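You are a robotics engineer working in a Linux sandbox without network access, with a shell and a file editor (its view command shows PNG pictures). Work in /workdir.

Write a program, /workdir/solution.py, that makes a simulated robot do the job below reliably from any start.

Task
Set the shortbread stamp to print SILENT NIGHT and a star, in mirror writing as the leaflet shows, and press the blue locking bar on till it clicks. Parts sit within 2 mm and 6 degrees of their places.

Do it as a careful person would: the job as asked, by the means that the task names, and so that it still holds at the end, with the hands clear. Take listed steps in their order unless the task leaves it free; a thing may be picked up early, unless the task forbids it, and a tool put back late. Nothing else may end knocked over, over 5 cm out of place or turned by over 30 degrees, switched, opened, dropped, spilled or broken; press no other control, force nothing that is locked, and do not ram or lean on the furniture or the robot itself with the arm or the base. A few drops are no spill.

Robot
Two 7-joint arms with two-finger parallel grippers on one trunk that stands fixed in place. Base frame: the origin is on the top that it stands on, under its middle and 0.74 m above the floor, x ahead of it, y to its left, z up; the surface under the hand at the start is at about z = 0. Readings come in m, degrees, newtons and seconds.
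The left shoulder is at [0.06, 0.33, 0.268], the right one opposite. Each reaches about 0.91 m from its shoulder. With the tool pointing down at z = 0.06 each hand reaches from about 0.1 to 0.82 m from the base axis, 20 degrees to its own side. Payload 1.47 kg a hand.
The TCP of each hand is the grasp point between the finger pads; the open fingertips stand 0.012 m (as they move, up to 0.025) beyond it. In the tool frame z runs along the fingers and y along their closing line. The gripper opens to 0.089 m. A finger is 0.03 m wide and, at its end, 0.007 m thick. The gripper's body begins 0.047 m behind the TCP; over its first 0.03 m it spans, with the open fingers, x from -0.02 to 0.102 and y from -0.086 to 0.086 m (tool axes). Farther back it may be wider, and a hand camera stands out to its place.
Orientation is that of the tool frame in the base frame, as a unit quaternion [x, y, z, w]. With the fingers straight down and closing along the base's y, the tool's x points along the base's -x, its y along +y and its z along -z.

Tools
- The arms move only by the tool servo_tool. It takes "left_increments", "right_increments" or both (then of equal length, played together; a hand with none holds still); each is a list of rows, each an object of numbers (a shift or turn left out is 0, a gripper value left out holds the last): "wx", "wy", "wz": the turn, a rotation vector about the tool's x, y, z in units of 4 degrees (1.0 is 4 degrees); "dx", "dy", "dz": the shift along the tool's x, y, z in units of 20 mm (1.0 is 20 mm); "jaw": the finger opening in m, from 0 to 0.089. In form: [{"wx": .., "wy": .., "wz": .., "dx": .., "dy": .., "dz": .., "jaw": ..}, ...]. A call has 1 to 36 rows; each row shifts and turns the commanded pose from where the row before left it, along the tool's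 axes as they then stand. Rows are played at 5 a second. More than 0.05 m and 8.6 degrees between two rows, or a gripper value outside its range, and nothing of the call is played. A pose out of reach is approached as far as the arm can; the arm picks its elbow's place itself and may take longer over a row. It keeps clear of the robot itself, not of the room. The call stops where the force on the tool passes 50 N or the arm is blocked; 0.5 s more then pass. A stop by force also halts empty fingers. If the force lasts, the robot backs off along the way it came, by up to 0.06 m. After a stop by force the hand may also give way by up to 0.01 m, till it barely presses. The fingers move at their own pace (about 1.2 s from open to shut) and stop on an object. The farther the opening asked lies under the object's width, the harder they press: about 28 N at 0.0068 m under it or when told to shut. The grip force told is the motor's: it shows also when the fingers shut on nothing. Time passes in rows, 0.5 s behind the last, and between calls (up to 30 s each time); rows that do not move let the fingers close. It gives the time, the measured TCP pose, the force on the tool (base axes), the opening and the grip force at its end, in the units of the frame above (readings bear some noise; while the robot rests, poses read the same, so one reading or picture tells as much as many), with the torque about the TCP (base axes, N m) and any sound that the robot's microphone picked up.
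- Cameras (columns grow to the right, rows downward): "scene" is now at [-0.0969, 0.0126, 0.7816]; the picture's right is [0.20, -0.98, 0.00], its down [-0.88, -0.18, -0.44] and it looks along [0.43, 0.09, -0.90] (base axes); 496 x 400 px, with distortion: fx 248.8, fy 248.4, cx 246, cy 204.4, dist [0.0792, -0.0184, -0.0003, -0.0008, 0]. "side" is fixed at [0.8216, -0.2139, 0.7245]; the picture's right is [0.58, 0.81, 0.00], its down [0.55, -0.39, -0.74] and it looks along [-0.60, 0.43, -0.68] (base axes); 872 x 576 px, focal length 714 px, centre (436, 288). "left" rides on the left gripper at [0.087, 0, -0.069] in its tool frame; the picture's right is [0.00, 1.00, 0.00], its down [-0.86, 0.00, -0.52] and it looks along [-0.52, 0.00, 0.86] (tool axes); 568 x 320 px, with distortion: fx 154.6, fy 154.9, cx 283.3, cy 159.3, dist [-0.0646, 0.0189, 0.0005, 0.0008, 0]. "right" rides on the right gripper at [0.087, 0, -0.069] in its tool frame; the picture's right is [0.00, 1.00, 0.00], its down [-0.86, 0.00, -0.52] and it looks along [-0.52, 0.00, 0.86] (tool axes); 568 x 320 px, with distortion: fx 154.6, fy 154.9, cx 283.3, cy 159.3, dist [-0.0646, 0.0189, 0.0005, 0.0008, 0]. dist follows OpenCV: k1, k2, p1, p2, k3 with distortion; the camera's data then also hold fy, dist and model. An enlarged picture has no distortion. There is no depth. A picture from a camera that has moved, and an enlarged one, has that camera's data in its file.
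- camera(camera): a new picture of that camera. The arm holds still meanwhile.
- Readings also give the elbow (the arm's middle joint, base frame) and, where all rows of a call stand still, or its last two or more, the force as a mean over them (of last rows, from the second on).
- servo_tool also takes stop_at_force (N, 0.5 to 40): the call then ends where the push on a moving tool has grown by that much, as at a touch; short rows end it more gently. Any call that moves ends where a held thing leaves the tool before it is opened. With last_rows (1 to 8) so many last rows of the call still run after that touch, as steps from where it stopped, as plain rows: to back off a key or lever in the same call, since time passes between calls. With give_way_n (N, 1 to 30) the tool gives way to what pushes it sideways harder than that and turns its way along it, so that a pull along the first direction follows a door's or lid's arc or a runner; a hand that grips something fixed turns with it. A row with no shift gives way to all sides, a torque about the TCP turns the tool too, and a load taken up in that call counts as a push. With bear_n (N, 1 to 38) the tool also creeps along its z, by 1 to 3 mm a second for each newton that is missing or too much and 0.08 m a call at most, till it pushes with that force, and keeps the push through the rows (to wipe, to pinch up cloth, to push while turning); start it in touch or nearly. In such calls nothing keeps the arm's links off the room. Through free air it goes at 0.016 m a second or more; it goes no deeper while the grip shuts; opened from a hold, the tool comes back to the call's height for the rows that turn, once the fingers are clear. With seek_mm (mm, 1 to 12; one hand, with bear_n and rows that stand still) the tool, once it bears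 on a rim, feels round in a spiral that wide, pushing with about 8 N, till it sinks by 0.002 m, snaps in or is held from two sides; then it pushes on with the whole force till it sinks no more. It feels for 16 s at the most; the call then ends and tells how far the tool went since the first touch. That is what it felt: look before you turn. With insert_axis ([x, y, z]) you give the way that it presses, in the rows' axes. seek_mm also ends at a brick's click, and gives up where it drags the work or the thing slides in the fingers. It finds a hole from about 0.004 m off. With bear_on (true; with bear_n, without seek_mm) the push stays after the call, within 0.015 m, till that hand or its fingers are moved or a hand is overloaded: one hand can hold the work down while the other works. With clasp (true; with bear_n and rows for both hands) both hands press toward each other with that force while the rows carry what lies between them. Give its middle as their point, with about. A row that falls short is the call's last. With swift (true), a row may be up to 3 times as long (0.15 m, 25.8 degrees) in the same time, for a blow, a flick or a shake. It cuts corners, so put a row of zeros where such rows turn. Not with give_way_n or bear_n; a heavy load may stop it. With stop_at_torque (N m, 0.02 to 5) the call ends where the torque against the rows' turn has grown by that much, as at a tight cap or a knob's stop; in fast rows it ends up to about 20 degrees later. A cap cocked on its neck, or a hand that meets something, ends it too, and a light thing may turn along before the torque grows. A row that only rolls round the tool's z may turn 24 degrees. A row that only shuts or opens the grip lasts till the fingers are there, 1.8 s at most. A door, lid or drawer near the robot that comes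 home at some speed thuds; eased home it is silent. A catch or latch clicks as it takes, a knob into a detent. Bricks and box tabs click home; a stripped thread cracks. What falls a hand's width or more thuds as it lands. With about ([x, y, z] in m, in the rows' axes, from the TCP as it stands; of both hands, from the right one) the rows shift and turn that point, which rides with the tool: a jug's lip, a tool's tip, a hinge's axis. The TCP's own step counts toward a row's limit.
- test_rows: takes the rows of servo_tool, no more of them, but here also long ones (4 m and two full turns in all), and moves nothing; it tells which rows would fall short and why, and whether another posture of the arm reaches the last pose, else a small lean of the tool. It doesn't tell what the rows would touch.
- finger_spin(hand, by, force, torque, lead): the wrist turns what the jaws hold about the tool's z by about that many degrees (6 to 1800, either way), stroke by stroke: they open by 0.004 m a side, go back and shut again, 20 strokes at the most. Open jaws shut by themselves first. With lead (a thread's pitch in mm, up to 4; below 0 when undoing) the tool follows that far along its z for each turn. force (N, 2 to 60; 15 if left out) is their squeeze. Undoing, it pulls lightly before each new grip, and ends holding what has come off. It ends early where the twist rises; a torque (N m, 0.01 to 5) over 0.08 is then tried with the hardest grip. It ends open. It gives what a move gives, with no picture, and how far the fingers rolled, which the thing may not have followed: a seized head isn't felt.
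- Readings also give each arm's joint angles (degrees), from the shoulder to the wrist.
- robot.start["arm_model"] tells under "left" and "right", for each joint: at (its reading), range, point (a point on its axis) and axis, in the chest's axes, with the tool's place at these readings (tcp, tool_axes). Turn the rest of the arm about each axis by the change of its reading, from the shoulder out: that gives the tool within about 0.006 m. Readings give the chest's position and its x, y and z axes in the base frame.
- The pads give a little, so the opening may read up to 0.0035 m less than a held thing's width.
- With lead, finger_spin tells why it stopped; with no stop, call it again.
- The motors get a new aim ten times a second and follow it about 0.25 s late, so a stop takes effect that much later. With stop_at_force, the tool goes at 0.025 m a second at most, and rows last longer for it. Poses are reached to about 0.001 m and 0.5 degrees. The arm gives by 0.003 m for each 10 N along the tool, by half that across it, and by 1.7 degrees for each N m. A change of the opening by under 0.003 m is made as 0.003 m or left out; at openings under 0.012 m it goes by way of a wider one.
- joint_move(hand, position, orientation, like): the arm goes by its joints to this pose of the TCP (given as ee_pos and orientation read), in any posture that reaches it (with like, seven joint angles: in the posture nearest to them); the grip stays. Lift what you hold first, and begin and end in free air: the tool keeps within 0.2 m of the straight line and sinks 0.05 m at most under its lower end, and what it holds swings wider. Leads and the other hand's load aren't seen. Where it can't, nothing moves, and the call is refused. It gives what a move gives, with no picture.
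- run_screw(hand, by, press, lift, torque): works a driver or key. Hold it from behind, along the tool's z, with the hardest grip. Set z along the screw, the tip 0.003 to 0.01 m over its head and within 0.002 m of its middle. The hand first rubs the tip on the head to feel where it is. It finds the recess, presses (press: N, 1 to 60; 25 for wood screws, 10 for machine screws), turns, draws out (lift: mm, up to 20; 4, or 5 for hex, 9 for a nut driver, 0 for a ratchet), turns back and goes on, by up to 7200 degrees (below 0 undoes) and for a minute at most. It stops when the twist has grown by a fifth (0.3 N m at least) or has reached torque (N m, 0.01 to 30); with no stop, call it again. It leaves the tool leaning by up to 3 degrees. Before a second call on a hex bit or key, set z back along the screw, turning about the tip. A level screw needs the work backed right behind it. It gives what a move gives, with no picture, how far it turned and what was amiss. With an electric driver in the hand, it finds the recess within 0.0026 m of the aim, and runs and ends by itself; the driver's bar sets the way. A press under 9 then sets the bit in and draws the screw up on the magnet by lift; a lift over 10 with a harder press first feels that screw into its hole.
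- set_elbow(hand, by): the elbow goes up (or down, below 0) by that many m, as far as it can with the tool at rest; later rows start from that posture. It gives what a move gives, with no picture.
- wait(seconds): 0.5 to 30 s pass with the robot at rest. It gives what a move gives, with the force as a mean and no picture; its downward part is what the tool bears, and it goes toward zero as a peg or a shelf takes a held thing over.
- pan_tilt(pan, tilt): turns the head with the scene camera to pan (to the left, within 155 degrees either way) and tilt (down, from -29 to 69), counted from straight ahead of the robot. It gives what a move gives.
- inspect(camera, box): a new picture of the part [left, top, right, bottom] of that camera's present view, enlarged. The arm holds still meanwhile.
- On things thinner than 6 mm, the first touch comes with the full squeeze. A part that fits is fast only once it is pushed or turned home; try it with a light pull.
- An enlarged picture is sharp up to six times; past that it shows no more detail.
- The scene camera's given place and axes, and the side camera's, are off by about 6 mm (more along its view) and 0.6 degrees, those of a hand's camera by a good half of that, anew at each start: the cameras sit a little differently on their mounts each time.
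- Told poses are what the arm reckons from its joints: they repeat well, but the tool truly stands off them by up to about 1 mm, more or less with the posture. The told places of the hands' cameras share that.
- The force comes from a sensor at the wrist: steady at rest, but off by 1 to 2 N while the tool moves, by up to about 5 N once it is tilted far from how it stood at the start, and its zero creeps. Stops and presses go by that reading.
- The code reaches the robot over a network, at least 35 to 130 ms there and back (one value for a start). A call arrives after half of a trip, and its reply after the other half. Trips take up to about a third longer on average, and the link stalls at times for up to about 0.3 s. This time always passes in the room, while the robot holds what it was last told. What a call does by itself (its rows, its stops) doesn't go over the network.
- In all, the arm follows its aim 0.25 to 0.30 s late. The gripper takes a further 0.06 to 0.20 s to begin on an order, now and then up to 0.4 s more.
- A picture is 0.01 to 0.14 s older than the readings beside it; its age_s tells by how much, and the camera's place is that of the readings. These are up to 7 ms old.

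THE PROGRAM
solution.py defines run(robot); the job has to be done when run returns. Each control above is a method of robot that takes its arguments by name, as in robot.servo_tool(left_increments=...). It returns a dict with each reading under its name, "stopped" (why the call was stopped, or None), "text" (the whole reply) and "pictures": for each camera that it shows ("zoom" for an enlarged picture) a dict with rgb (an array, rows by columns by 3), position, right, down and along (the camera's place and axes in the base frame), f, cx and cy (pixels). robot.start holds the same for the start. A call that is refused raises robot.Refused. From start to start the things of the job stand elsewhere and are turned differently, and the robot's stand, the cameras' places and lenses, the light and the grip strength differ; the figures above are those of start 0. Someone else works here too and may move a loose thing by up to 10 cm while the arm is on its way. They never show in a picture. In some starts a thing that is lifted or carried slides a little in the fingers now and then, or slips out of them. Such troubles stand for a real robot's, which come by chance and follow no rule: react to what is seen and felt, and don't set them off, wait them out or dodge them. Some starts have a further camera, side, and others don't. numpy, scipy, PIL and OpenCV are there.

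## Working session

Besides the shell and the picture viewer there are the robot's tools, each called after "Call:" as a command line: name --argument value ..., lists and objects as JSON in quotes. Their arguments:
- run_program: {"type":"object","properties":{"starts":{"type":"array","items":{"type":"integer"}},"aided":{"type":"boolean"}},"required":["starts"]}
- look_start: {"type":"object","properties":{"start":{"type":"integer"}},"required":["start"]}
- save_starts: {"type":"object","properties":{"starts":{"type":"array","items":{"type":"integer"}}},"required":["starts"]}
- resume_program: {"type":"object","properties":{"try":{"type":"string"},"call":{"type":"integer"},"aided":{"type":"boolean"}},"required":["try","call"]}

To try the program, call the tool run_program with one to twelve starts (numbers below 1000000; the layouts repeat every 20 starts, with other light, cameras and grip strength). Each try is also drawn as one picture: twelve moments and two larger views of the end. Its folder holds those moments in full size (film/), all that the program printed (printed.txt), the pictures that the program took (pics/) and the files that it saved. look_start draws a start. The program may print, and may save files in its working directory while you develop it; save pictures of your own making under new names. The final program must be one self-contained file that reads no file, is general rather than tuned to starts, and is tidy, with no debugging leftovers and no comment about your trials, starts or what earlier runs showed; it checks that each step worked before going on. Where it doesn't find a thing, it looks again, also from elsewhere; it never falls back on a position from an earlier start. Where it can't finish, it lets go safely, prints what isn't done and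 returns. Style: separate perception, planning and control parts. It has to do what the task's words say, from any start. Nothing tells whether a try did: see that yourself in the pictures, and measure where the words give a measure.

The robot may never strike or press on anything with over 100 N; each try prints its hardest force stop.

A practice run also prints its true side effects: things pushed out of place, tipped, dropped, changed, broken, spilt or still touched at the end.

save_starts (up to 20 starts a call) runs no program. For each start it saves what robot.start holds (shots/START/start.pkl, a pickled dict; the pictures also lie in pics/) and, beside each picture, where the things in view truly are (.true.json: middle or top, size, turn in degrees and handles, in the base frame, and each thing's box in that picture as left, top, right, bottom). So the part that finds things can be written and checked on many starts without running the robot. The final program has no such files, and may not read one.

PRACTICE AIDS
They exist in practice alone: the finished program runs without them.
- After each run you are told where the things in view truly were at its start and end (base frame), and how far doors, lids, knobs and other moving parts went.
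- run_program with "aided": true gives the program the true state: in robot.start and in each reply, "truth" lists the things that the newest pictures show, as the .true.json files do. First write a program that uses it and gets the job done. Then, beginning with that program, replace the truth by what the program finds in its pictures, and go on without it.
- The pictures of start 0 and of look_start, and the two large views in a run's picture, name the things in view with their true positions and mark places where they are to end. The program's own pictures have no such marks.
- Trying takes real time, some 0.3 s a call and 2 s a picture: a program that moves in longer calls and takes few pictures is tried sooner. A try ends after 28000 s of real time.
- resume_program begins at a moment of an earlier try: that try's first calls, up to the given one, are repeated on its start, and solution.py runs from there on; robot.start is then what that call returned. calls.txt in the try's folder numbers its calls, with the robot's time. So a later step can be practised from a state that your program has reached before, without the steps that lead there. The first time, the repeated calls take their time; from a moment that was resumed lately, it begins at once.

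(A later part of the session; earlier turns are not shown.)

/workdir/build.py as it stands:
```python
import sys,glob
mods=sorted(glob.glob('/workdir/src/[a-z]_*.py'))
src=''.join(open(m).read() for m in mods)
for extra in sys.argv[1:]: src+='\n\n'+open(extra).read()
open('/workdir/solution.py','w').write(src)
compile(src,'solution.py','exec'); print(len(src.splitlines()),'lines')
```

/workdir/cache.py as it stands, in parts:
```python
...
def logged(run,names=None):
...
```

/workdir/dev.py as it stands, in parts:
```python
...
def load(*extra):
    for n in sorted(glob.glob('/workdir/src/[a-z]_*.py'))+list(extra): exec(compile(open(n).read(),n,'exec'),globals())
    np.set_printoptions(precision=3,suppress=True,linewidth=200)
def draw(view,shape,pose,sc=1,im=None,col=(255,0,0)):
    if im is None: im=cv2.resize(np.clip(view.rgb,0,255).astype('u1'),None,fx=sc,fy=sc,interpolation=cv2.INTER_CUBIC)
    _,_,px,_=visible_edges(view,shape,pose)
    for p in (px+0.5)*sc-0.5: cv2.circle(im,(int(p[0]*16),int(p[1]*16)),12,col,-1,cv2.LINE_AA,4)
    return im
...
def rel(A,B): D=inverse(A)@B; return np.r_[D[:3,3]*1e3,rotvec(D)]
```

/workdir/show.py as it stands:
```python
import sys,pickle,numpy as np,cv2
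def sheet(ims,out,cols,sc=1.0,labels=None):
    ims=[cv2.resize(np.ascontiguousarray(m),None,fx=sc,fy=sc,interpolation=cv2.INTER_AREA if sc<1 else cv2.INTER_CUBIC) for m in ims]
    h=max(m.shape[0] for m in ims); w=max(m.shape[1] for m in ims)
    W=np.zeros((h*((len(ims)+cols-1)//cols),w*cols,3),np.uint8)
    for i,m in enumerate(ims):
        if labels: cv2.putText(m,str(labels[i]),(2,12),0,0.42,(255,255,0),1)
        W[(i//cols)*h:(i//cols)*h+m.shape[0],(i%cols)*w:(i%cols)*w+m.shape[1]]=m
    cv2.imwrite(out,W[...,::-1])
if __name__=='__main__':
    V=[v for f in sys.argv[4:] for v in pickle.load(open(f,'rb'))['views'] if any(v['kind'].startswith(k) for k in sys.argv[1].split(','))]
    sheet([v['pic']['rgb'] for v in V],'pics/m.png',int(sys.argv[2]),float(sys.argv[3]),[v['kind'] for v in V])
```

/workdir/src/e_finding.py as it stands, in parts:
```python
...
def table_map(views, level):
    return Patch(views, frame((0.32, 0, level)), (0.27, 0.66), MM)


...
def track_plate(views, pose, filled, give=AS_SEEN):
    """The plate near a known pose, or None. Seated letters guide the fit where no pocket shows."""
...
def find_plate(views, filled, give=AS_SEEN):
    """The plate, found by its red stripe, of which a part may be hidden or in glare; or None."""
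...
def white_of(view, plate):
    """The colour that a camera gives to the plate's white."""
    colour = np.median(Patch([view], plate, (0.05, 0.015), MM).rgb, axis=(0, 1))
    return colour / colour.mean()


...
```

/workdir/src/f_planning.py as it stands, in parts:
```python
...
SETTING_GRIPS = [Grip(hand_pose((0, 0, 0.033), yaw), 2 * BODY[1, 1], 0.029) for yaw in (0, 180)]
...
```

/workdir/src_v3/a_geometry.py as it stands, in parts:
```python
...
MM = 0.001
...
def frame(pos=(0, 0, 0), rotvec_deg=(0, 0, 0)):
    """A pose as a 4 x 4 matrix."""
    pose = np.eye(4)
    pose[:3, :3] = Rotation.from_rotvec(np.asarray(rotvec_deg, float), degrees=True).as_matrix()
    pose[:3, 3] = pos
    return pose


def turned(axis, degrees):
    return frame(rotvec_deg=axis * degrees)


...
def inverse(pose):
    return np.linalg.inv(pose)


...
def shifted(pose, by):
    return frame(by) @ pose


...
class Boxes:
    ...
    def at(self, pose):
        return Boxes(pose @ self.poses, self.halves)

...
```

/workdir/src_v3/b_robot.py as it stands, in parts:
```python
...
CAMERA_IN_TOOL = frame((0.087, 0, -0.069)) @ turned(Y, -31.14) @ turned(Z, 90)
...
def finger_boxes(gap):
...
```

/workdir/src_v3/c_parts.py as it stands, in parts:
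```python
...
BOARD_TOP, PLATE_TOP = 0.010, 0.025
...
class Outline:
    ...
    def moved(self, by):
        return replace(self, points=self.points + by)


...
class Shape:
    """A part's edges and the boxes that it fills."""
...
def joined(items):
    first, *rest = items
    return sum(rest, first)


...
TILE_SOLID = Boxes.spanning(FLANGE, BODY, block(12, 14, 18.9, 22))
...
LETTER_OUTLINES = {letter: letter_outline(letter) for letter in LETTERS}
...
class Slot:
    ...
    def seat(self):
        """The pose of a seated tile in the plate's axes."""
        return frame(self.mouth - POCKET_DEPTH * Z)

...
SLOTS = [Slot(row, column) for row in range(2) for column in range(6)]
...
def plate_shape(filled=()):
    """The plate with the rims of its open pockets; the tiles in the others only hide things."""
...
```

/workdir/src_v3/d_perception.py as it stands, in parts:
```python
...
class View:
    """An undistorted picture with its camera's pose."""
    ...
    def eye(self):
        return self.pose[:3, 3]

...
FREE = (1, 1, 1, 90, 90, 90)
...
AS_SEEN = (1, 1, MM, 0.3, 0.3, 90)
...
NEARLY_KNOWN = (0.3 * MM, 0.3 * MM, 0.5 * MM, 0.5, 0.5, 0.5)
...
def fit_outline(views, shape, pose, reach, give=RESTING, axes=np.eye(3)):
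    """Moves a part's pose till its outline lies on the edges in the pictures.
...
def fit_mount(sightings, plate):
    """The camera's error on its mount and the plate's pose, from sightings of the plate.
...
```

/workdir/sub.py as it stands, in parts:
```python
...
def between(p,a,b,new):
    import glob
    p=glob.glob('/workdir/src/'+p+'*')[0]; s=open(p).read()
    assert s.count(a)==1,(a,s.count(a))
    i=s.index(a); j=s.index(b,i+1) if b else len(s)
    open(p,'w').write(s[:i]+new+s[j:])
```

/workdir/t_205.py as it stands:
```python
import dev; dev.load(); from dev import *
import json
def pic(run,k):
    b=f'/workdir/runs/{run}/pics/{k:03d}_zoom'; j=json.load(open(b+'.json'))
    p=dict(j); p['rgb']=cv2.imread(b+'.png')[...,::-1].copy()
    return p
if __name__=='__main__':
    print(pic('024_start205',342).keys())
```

```bash
cd /workdir; cat >> t_205.py <<'E'
    v=View(pic('024_start205',342)); tool=v.told@inverse(CAMERA_IN_TOOL)
    held=inverse(SETTING_GRIPS[0].tool)
    v.blockers=finger_boxes(0.0187-MM).at(tool)+TILE_SOLID.at(tool@held)
    filled={s for s in SLOTS if s.letter!='*'}
    plate=frame((0.267,0.006,PLATE_TOP))@turned(Z,-90)
    shape=plate_shape(filled)
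    f=fit_outline([v],shape,plate,4*MM,FREE); f=fit_outline([v],shape,f.pose,2*MM,FREE)
    print('free',f.support,f.samples,rel(plate,f.pose))
    ims=[draw(v,shape,f.pose,2)]
    for dx,dy in [(0,0),(1,0),(-1,0),(0,1),(0,-1),(1.5,1.5),(-1.5,-1.5),(2,0),(-2,0),(0,2),(0,-2)]:
        p=shifted(f.pose,np.array([dx,dy,0])*MM)
        letters=[LETTER_OUTLINES[slot.letter][::4].moved(slot.seat[:3,3]) for slot in filled]
        g=fit_outline([v],Shape(joined([shape.outline,*letters]),shape.solid),p,3*MM,AS_SEEN)
        h=fit_outline([v],shape,g.pose,1.5*MM,np.minimum(AS_SEEN,NEARLY_KNOWN))
        print(dx,dy,round(g.support,2),g.samples,round(h.support,2),h.samples,rel(f.pose,h.pose))
    sheet(ims,'pics/m.png',1)
    ks=(24,25,26,27,28,29,45,46,47,48,49,50,114,115,116,117,118,119,125,126,127,128,129,130)
    S=[[View(pic('024_start211',k)) for k in ks[i:i+6]] for i in range(0,24,6)]
    M=[]
    for a,b in ((0,1),(2,3)):
        A,B=table_map(S[a],0.022),table_map(S[b],0.022)
        rgb=np.where((A.seen&(~B.seen|(np.abs(A.points[...,1]-A.eye[1])<np.abs(A.points[...,1]-B.eye[1]))))[...,None],A.rgb,B.rgb*B.seen[...,None])
        M.append(np.clip(rgb,0,255).astype('u1').transpose(1,0,2)[::-1,::-1][80:460,150:1050])
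    sheet(M,'pics/m2.png',1)
E
python3 t_205.py
```

```text
dict_keys(['position', 'right', 'down', 'along', 'f', 'cx', 'cy', 'age_s', 'rgb'])
free 0.5969265279442607 161 [ 1.491  1.599 -0.183 -3.923 -0.961 -1.656]
0 0 0.51 312 0.6 161 [ 0.259  0.358 -0.453  0.115 -0.01   0.084]
1 0 0.51 313 0.59 161 [ 0.259  0.432 -0.482  0.109  0.006  0.111]
-1 0 0.5 312 0.6 161 [ 0.225  0.277 -0.402  0.078 -0.004  0.047]
0 1 0.51 314 0.59 162 [ 0.273  0.452 -0.549  0.152  0.035  0.136]
0 -1 0.5 312 0.6 161 [ 0.214  0.276 -0.369  0.088 -0.008  0.057]
1.5 1.5 0.48 313 0.58 162 [ 0.264  0.614 -0.578  0.166  0.046  0.19 ]
-1.5 -1.5 0.42 309 0.55 160 [ 0.212 -0.466 -0.408 -0.165 -0.01  -0.19 ]
2 0 0.44 311 0.44 161 [ 0.006  1.382 -0.199 -0.028  0.156 -0.079]
-2 0 0.37 309 0.44 160 [ 0.186 -1.906 -0.383  0.047  0.01  -0.024]
0 2 0.45 314 0.54 164 [-2.673  0.223 -0.276  0.016  0.093  0.067]
0 -2 0.49 312 0.6 161 [ 0.137  0.146 -0.186  0.03  -0.025 -0.001]
```

View /workdir/pics/m.png

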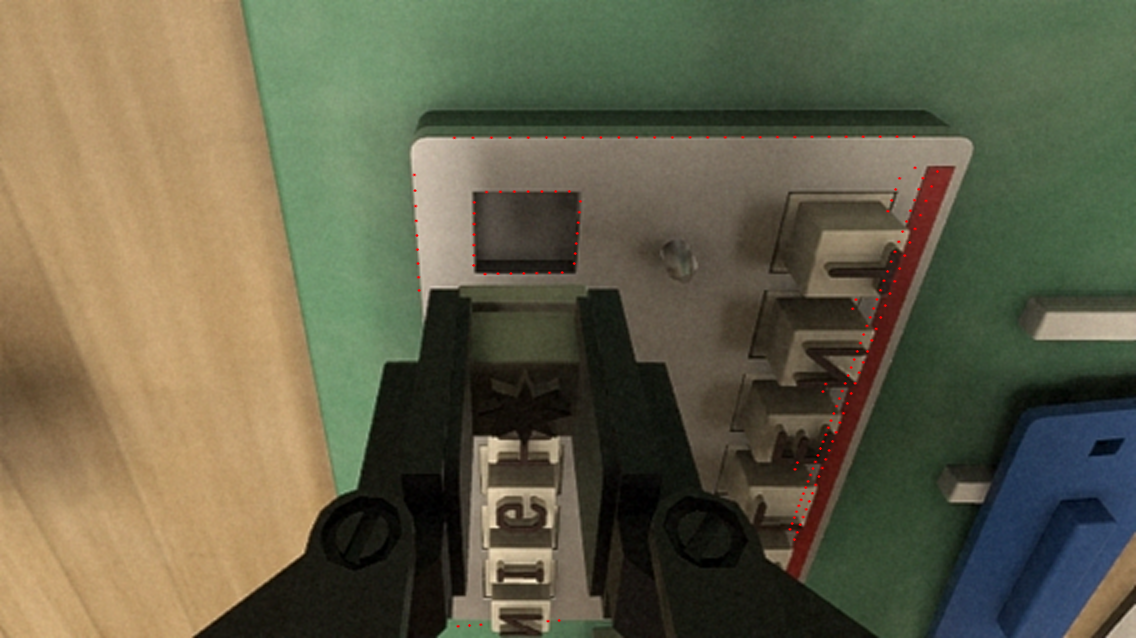

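View /workdir/pics/m2.png

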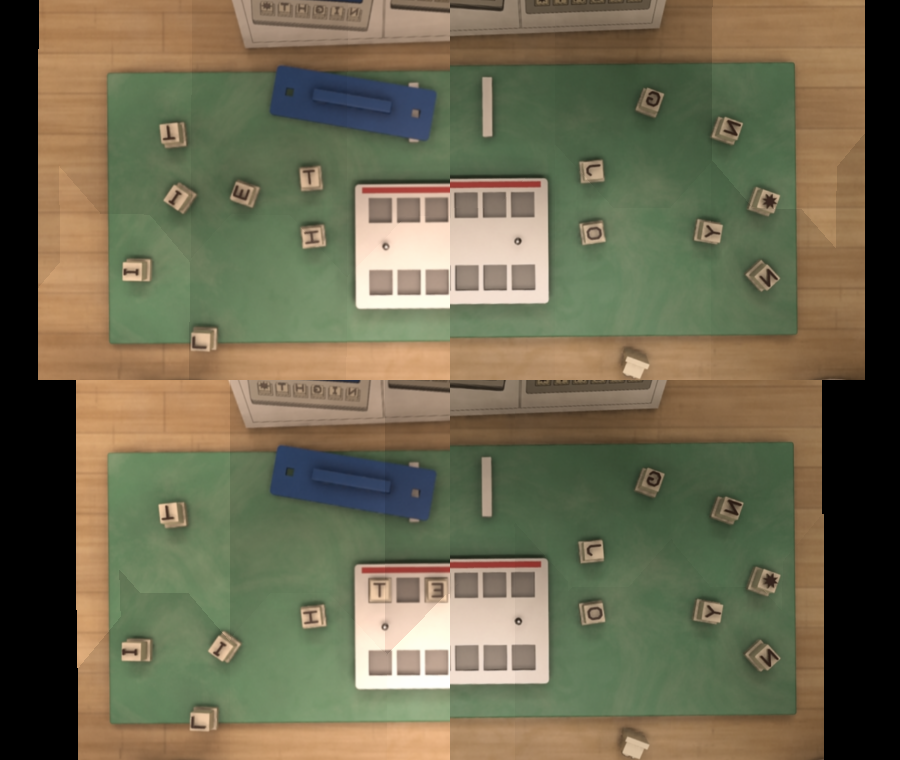

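```bash
cd /workdir; cat > t_205b.py <<'E'
from t_205 import *
import os
run='024_start205'
ks=[int(f[:3]) for f in sorted(os.listdir(f'runs/{run}/pics')) if f.endswith('zoom.png')]
plate=frame((0.266,0.006,PLATE_TOP))@turned(Z,-90)
for cal in (ks[2:6],ks[12:16]):
    S=[]
    for k in cal:
        v=View(pic(run,k)); f=find_plate([v],set(),FREE)
        if f: S.append((v.told,inverse(v.pose)@f.pose)); white=white_of(v,f.pose)
    err,pl,sp=fit_mount(S,plate); print(cal,sp,rel(plate,pl),rel(np.eye(4),err))
    v=View(pic(run,342),err,white); tool=v.told@inverse(CAMERA_IN_TOOL)
    v.blockers=finger_boxes(0.0187-MM).at(tool)+TILE_SOLID.at(tool@inverse(SETTING_GRIPS[0].tool))
    filled={s for s in SLOTS if s.letter!='*'}; shape=plate_shape(filled)
    letters=[LETTER_OUTLINES[slot.letter][::4].moved(slot.seat[:3,3]) for slot in filled]
    ims=[]
    for dx,dy in [(0,0),(1,0),(-1,0),(0,1),(0,-1),(1.5,1.5),(-1.5,-1.5),(2,0),(-2,0),(0,2),(0,-2)]:
        p=shifted(pl,np.array([dx,dy,0])*MM)
        g=fit_outline([v],Shape(joined([shape.outline,*letters]),shape.solid),p,3*MM,AS_SEEN)
        h=fit_outline([v],shape,g.pose,1.5*MM,np.minimum(AS_SEEN,NEARLY_KNOWN))
        k=fit_outline([v],shape,p,3*MM,AS_SEEN)
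        print(dx,dy,round(g.support,2),g.samples,'|',round(h.support,2),h.samples,rel(pl,h.pose),'| plain',round(k.support,2),rel(pl,k.pose)[[0,1,5]])
        if not ims: ims.append(draw(v,shape,h.pose,2))
    sheet(ims,f'pics/m{cal[0]}.png',1)
E
python3 t_205b.py
```

```text
[14, 16, 19, 21] 0.00026868949933522314 [0.009 0.649 0.    0.    0.    0.037] [-3.158  0.418  2.388  0.252 -0.192 -0.125]
0 0 0.75 304 | 0.94 159 [ 0.437  0.68  -0.088  0.312  0.334  0.245] | plain 0.96 [0.375 0.519 0.079]
1 0 0.75 304 | 0.94 159 [ 0.463  0.657 -0.076  0.324  0.323  0.225] | plain 0.96 [0.376 0.518 0.078]
-1 0 0.59 306 | 0.64 159 [ 1.369  0.045 -1.744 -0.755  0.113 -0.161] | plain 0.65 [ 1.672 -0.123 -0.165]
0 1 0.7 305 | 0.95 160 [0.216 0.569 0.272 0.107 0.311 0.168] | plain 0.96 [0.418 0.5   0.063]
0 -1 0.74 304 | 0.94 159 [ 0.439  0.671 -0.063  0.305  0.316  0.237] | plain 0.96 [0.41  0.505 0.068]
1.5 1.5 0.7 307 | 0.88 163 [-2.197  0.378  0.525  0.083 -0.046 -0.033] | plain 0.88 [-2.225  0.452  0.011]
-1.5 -1.5 0.65 303 | 0.66 159 [ 1.658  0.032 -1.915 -0.654 -0.135 -0.139] | plain 0.56 [ 0.666 -1.812 -0.003]
2 0 0.74 304 | 0.94 159 [ 0.439  0.692 -0.102  0.313  0.341  0.251] | plain 0.96 [0.376 0.52  0.08 ]
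-2 0 0.64 303 | 0.66 159 [ 1.654  0.042 -1.931 -0.649 -0.128 -0.13 ] | plain 0.56 [ 0.666 -1.817 -0.003]
0 2 0.7 307 | 0.88 163 [-2.195  0.376  0.522  0.087 -0.046 -0.034] | plain 0.88 [-2.225  0.452  0.011]
0 -2 0.74 303 | 0.95 159 [ 0.455  0.623 -0.003  0.302  0.282  0.2  ] | plain 0.96 [0.376 0.52  0.079]
[34, 37, 39, 42] 0.0001329628432041342 [ 0.215 -0.684  0.     0.     0.    -0.   ] [-2.072 -0.296  6.071 -0.177 -0.123  0.02 ]
0 0 0.68 306 | 0.91 159 [ 2.079  2.981 -1.794  0.129  0.051  0.218] | plain 0.8 [1.835 2.11  0.101]
1 0 0.72 305 | 0.94 158 [ 2.385  3.128 -2.07   0.218 -0.055  0.151] | plain 0.96 [2.431 2.983 0.003]
-1 0 0.37 300 | 0.55 160 [ 1.924 -0.195 -1.17   0.015 -0.07   0.098] | plain 0.55 [ 1.997 -0.416  0.017]
0 1 0.62 303 | 0.77 161 [-0.859  1.789 -0.169  0.049 -0.336 -0.045] | plain 0.76 [-1.019  1.623  0.003]
0 -1 0.54 296 | 0.82 158 [ 1.854  2.045 -0.792  0.329 -0.058  0.123] | plain 0.54 [ 2.023 -0.21  -0.03 ]
1.5 1.5 0.67 306 | 0.85 160 [-0.382  2.592 -1.254  0.064 -0.371 -0.082] | plain 0.86 [-0.331  2.744 -0.038]
-1.5 -1.5 0.36 296 | 0.51 160 [ 1.561 -1.261 -0.042  0.254 -0.147  0.036] | plain 0.56 [ 1.951 -0.465  0.031]
2 0 0.73 306 | 0.94 159 [ 2.445  3.203 -2.218  0.263 -0.019  0.198] | plain 0.96 [ 2.432  2.98  -0.001]
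-2 0 0.32 299 | 0.49 161 [ 0.959 -1.044 -0.132  0.135  0.239  0.409] | plain 0.55 [ 1.924 -0.543  0.031]
0 2 0.65 307 | 0.76 161 [-0.8    1.961 -0.622  0.258 -0.148  0.077] | plain 0.76 [-1.013  1.632  0.003]
0 -2 0.52 298 | 0.8 158 [ 1.597  1.67  -0.412  0.428  0.029  0.18 ] | plain 0.49 [ 1.508  1.209 -0.178]
```

```bash
cd /workdir; nproc; cat cache.py; ls data | head -50; ls runs | grep -c . ; ls runs/02[23]*/rec.pk | wc -l
```

```text
2
import pickle, os, sys, importlib.util
spec=importlib.util.spec_from_file_location('tr','/workdir/trace.py'); tr=importlib.util.module_from_spec(spec); spec.loader.exec_module(tr)
import dev, numpy as np
def convert(x):
    """Rebuilds an object of a replayed run with the classes of the present source."""
    n=type(x).__name__
    if n in('View','Boxes','Scene','Tile','Shape','Outline','Fit','Grip','Room','Chain'):
        y=object.__new__(getattr(dev,n)); y.__dict__.update({k:convert(v) for k,v in vars(x).items()}); return y
    if n=='Slot': return dev.Slot(x.row,x.column)
    if isinstance(x,(list,tuple,set)): return type(x)(convert(v) for v in x)
    return x
def logged(run,names=None):
    f=f'/workdir/runs/{run}/log.pk'
    if not os.path.exists(f):
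        ns,LOG,job,r=tr.replay(run,False); memo={}
        def conv(x):
            n=type(x).__name__
            if n=='View':
                if id(x) not in memo: y=object.__new__(dev.View); y.__dict__.update(vars(x)); y.blockers=convert(x.blockers); y.smooth=None; y.rgb=x.rgb.astype('f2'); memo[id(x)]=y
                return memo[id(x)]
            if isinstance(x,(list,tuple)): return type(x)(conv(v) for v in x)
            return convert(x)
        pickle.dump([(n,k,conv(a),conv(o)) for n,k,a,o in LOG if n not in('swing_to','_go','reaches','feel_toward','feel_in','turning_move','direct_move')],open(f,'wb'))
    L=[e for e in pickle.load(open(f,'rb')) if names is None or e[0] in names]
    def fix(x):
        if type(x).__name__=='View':
            if x.smooth is None: x.rgb=x.rgb.astype('f4'); x.smooth=dev.cv2.GaussianBlur(x.rgb,(0,0),0.8)
        elif isinstance(x,(list,tuple)):
            for v in x: fix(v)
    for e in L: fix(e[2])
    return L
def maps(stations,s,spots=()):
    D=dev; ims=[]
    for V in stations:
        P=D.table_map(V,0.022); im=np.clip(P.rgb*P.seen[...,None],0,255).astype('u1')
        for B,c in ((s.leaflet,(255,0,0)),(s.board,(255,255,0)),(s.clutter,(255,0,255)),(D.ROBOT_FEET,(0,0,255))):
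            cs=D.cv2.findContours(P.covered_by(B).astype('u1'),D.cv2.RETR_LIST,D.cv2.CHAIN_APPROX_NONE)[0]; D.cv2.drawContours(im,cs,-1,c,1)
        for p in spots: D.cv2.circle(im,tuple(int(v) for v in (p[:2]-P.pose[:2,3])/1e-3+P.middle),20,(0,255,255),1)
        im=im.transpose(1,0,2)[::-1,::-1]; cols=np.flatnonzero(im.any(axis=(0,2))); ims.append(im)
    return ims

def truth(start):
    import json,glob
    T={}
    for f in glob.glob(f'/workdir/shots/{start%20}/pics/*.true.json'):
        j=json.load(open(f))
        for t in (j if isinstance(j,list) else j['things']):
            p=t['centre']
            if 'tile' in t['name']: T[(t['name'],round(p[0],2),round(p[1],2))]=(t['name'].replace('letter ','').replace(' tile','').replace('star','*').upper(),np.array(p))
    return list(T.values())
c_222_-72_551.log
c_222_-72_551.pkl
c_265_100_534.log
c_265_100_534.pkl
cal.pk
held.pk
held18.pk
79
24
```

```bash
cd /workdir; df -h /workdir | tail -1; ls runs/02[23]*/log.pk 2>/dev/null; cat > t_tp.py <<'E'
import sys,time
import dev; dev.load(); from dev import *
import cache
def settled(views,start,filled,give):
    shape = plate_shape(filled)
    letters = [LETTER_OUTLINES[slot.letter][::4].moved(slot.seat[:3, 3]) for slot in filled]
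    fit = fit_outline(views, Shape(joined([shape.outline, *letters]), shape.solid), start, 3 * MM, give)
    return fit_outline(views, shape, fit.pose, 1.5 * MM, np.minimum(give, NEARLY_KNOWN))
for run in sys.argv[1:]:
    L=cache.logged(run,('track_plate',)); sup=[]; t=0
    for n,k,a,o in L:
        views,pose,filled=a[:3]; give=a[3] if len(a)>3 else AS_SEEN
        t0=time.process_time(); f=settled(views,pose,filled,give); t+=time.process_time()-t0
        alts=[settled(views,shifted(pose,1.5*MM*w),filled,give) for w in (X,-X,Y,-Y)]
        b=max([f]+alts,key=lambda f:f.support); sup.append(f.support)
        d=rel(f.pose,b.pose)
        if np.abs(d[:2]).max()>0.5 or f.support<0.8: print(run,k,len(filled),len(views),f'{f.support:.2f}/{f.samples} -> {b.support:.2f}/{b.samples}',d[[0,1,2,5]],'from prior',rel(pose,b.pose)[[0,1]],flush=True)
    print(run,len(L),'support pct',np.percentile(sup,[0,10,50,90]),'s/fit',round(t/len(L),3),flush=True)
E
(python3 t_tp.py 023_start105 023_start110 023_start120 023_start121 023_start122 023_start123 > /tmp/tp1.txt 2>&1 &) ; timeout 570 python3 t_tp.py 023_start124 023_start125 023_start126 023_start127 023_start128 023_start129 > /tmp/tp2.txt 2>&1; cat /tmp/tp1.txt /tmp/tp2.txt
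```

```text
/dev/vda        252G  8.9G   73G  11% /
runs/022_start105/log.pk
023_start105 37 support pct [0.908 0.934 0.964 0.981] s/fit 0.066
023_start110 327 11 1 0.94/172 -> 0.94/145 [0.682 0.026 0.179 0.047] from prior [0.753 0.032]
023_start110 35 support pct [0.905 0.917 0.971 0.981] s/fit 0.059
023_start124 35 support pct [0.841 0.913 0.96  0.982] s/fit 0.06
023_start125 35 support pct [0.9   0.925 0.966 0.975] s/fit 0.062
```

```bash
cd /workdir; cat /tmp/tp1.txt; pkill -f t_tp.py; rm -rf src_v4; cp -r src src_v4; cat sub.py; python3 - <<'E'
from sub import *
between('e_','def track_plate(','def find_plate(','''def track_plate(views, pose, filled, give=AS_SEEN):
    """The plate near a known pose, or None. Seated letters guide the fit where no pocket shows."""
    def settled(start):
        guided = fit_outline(views, Shape(joined([shape.outline, *letters]), shape.solid), start, 3 * MM, give)
        return fit_outline(views, shape, guided.pose, 1.5 * MM, np.minimum(give, NEARLY_KNOWN))

    shape = plate_shape(filled)
    letters = [LETTER_OUTLINES[slot.letter][::4].moved(slot.seat[:3, 3]) for slot in filled]
    fit = settled(pose)
    if fit.support < 0.9:
        beside = [settled(shifted(pose, 1.5 * MM * way)) for way in (X, -X, Y, -Y)]
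        fit = max(fit, *beside, key=lambda fit: fit.support)
    return fit if fit.support > 0.7 and fit.samples > 60 else None


''')
E
diff -r src src_v4; python3 build.py rec.py; cat t_cover.py; cat state.py; cat rec.py
```

```text
023_start105 37 support pct [0.908 0.934 0.964 0.981] s/fit 0.066
023_start110 327 11 1 0.94/172 -> 0.94/145 [0.682 0.026 0.179 0.047] from prior [0.753 0.032]
023_start110 35 support pct [0.905 0.917 0.971 0.981] s/fit 0.059
023_start120 36 support pct [0.902 0.913 0.952 0.98 ] s/fit 0.062
def sub(p,*pairs):
    import glob
    p=glob.glob('/workdir/src/'+p+'*')[0]; s=open(p).read()
    for a,b in zip(pairs[::2],pairs[1::2]):
        assert s.count(a)==1,(p,a,s.count(a)); s=s.replace(a,b)
    open(p,'w').write(s)

def between(p,a,b,new):
    import glob
    p=glob.glob('/workdir/src/'+p+'*')[0]; s=open(p).read()
    assert s.count(a)==1,(a,s.count(a))
    i=s.index(a); j=s.index(b,i+1) if b else len(s)
    open(p,'w').write(s[:i]+new+s[j:])
diff -r src/e_finding.py src_v4/e_finding.py
93,96d92
<     def settled(start):
<         guided = fit_outline(views, Shape(joined([shape.outline, *letters]), shape.solid), start, 3 * MM, give)
<         return fit_outline(views, shape, guided.pose, 1.5 * MM, np.minimum(give, NEARLY_KNOWN))
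< 
99,102c95,96
<     fit = settled(pose)
<     if fit.support < 0.9:
<         beside = [settled(shifted(pose, 1.5 * MM * way)) for way in (X, -X, Y, -Y)]
<         fit = max(fit, *beside, key=lambda fit: fit.support)
---
>     fit = fit_outline(views, Shape(joined([shape.outline, *letters]), shape.solid), pose, 3 * MM, give)
>     fit = fit_outline(views, shape, fit.pose, 1.5 * MM, np.minimum(give, NEARLY_KNOWN))
2261 lines
"""Drops a needed tile at random places and asks whether the planner has a way for it."""
import dev; dev.load(); from dev import *
from state import state
run,k,N,seed=sys.argv[1],int(sys.argv[2]),int(sys.argv[3]),int(sys.argv[4])
job=state(run,k); s=job.scene; job.cell.avoided.clear(); rng=np.random.default_rng(seed)
row=[sl for sl in s.open_slots() if sl.row==s.open_slots()[0].row]
tile=[t for t in s.tiles if t.letter in [sl.letter for sl in row]][0]
b=s.board.poses[0]; res={}; worst=0
for it in range(N):
    kind=rng.choice(['up','side','side','side','head'])
    while True:
        near_plate=rng.random()<0.5
        p=apply(s.plate,[rng.uniform(-0.13,0.13),rng.uniform(-0.1,0.1),0]) if near_plate else apply(b,[rng.uniform(-0.38,0.38),rng.uniform(-0.17,0.17),0])
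        R=turned(Z,rng.uniform(0,360))@turned(X,{'up':0,'side':LYING_TILT,'head':180}[kind])@turned(Z,90*rng.integers(4))
        pose=frame([p[0],p[1],0])@R@frame(-TILE_MIDDLE); lv=s.level_under(p)
        pose=shifted(pose,Z*(lv-TILE_SOLID.at(pose).lowest()))
        if TILE_SOLID.at(shifted(pose,Z*0.0006)).gap_to(s.solids(but=tile)+ROBOT_FEET)>0: break
    tile.pose=pose; t=time.time(); how='NONE'
    rooms={a:job.cell.room(a,s.solids(but=tile)) for a in job.cell.arms}
    if kind=='up' and any(sl.letter==tile.letter and direct_move(rooms[a],a.aim,pose,SETTING_GRIPS,s.plate,sl.seats) for a in rooms for sl in row): how='direct'
    else:
        nh=setting_holds(rooms.values(),s,tile)
        for a in job.cell.arms_for(p):
            m=turning_move(rooms[a],tile,free_spots(s,tile),nh)
            if m: how='stand' if tilt_of(m[1]@inverse(m[0].tool))<60 else 'lay'; break
    worst=max(worst,time.time()-t); key=(str(kind),'plate' if lv>0.02 else 'board' if lv>0 else 'table'); res.setdefault(key,[]).append(how)
    if how=='NONE':
        gap=TILE_SOLID.at(pose).gap_to(s.standing(but=tile)) if lv<0.02 else TILE_SOLID.at(pose).gap_to(joined([NO_BOXES]+[TILE_SOLID.at(s.plate@sl.seat) for sl in s.filled]))
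        print(key,np.round(p[:2],3),'in plate',np.round(apply(inverse(s.plate),p)[:2],3),'axis',np.round(pose[:2,2],1),'gap %.0f'%(gap*1e3),'%.1fs'%(time.time()-t),flush=True)
for key in sorted(res): print(key,{h:res[key].count(h) for h in set(res[key])})
print('worst',worst)
"""state(run, k): the job object of a run as it stands when call k is about to be made."""
import sys,types,pickle,os,dev
from cache import convert
def state(run,k):
    f=f'/workdir/runs/{run}/state{k}.pk'
    start=dev.read(run,0)[0]
    if not os.path.exists(f):
        m=types.ModuleType('sol'); sys.modules['sol']=m; ns=m.__dict__
        exec(compile(open(f'/workdir/runs/{run}/solution.py').read(),'sol.py','exec'),ns)
        r=dev.Replay(f'/workdir/runs/{run}'); r.calls=r.calls[:k]
        job=ns['Job'](r)
        try: job.run()
        except dev.Diverged as e: print('stopped',e)
        c=job.cell
        pickle.dump((convert(job.scene),{k:v for k,v in c.link.readings.items() if k!='pictures'},c.avoided,[(a.mount_error,a.white,a.aim) for a in c.arms]),open(f,'wb'))
    scene,readings,avoided,arms=pickle.load(open(f,'rb'))
    class R: pass
    R.start=start; R.Refused=Exception
    job=dev.Job(R); job.scene.__dict__.update(vars(scene)); job.cell.link.readings.update(readings); job.cell.avoided+=avoided
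    for a,(e,w,aim) in zip(job.cell.arms,arms): a.mount_error,a.white,a.aim,a.calibrated=e,w,aim,True
    return job
import pickle, time, traceback
np.set_printoptions(precision=3, suppress=True, linewidth=200)
class Recorder:
    def __init__(s, robot):
        s._r = robot; s.start = robot.start; s.Refused = robot.Refused
        s._f = open('rec.pk', 'wb'); pickle.dump(dict(robot.start), s._f)
    def __getattr__(s, name):
        def call(**a):
            s._n = s.__dict__.get('_n', 0) + 1
            if s._n > 900: raise RuntimeError('too many calls')
            try: r = getattr(s._r, name)(**a)
            except s.Refused as e:
                pickle.dump((name, a, str(e)), s._f); raise
            pickle.dump((name, a, dict(r)), s._f); s._f.flush(); return r
        return call
_plain_run = run
def run(robot):
    t = time.time(); rec = Recorder(robot)
    try: _plain_run(rec)
    except Exception: print(traceback.format_exc()[-600:])
    print('wall %.0f cpu %.0f' % (time.time() - t, time.process_time()))
```

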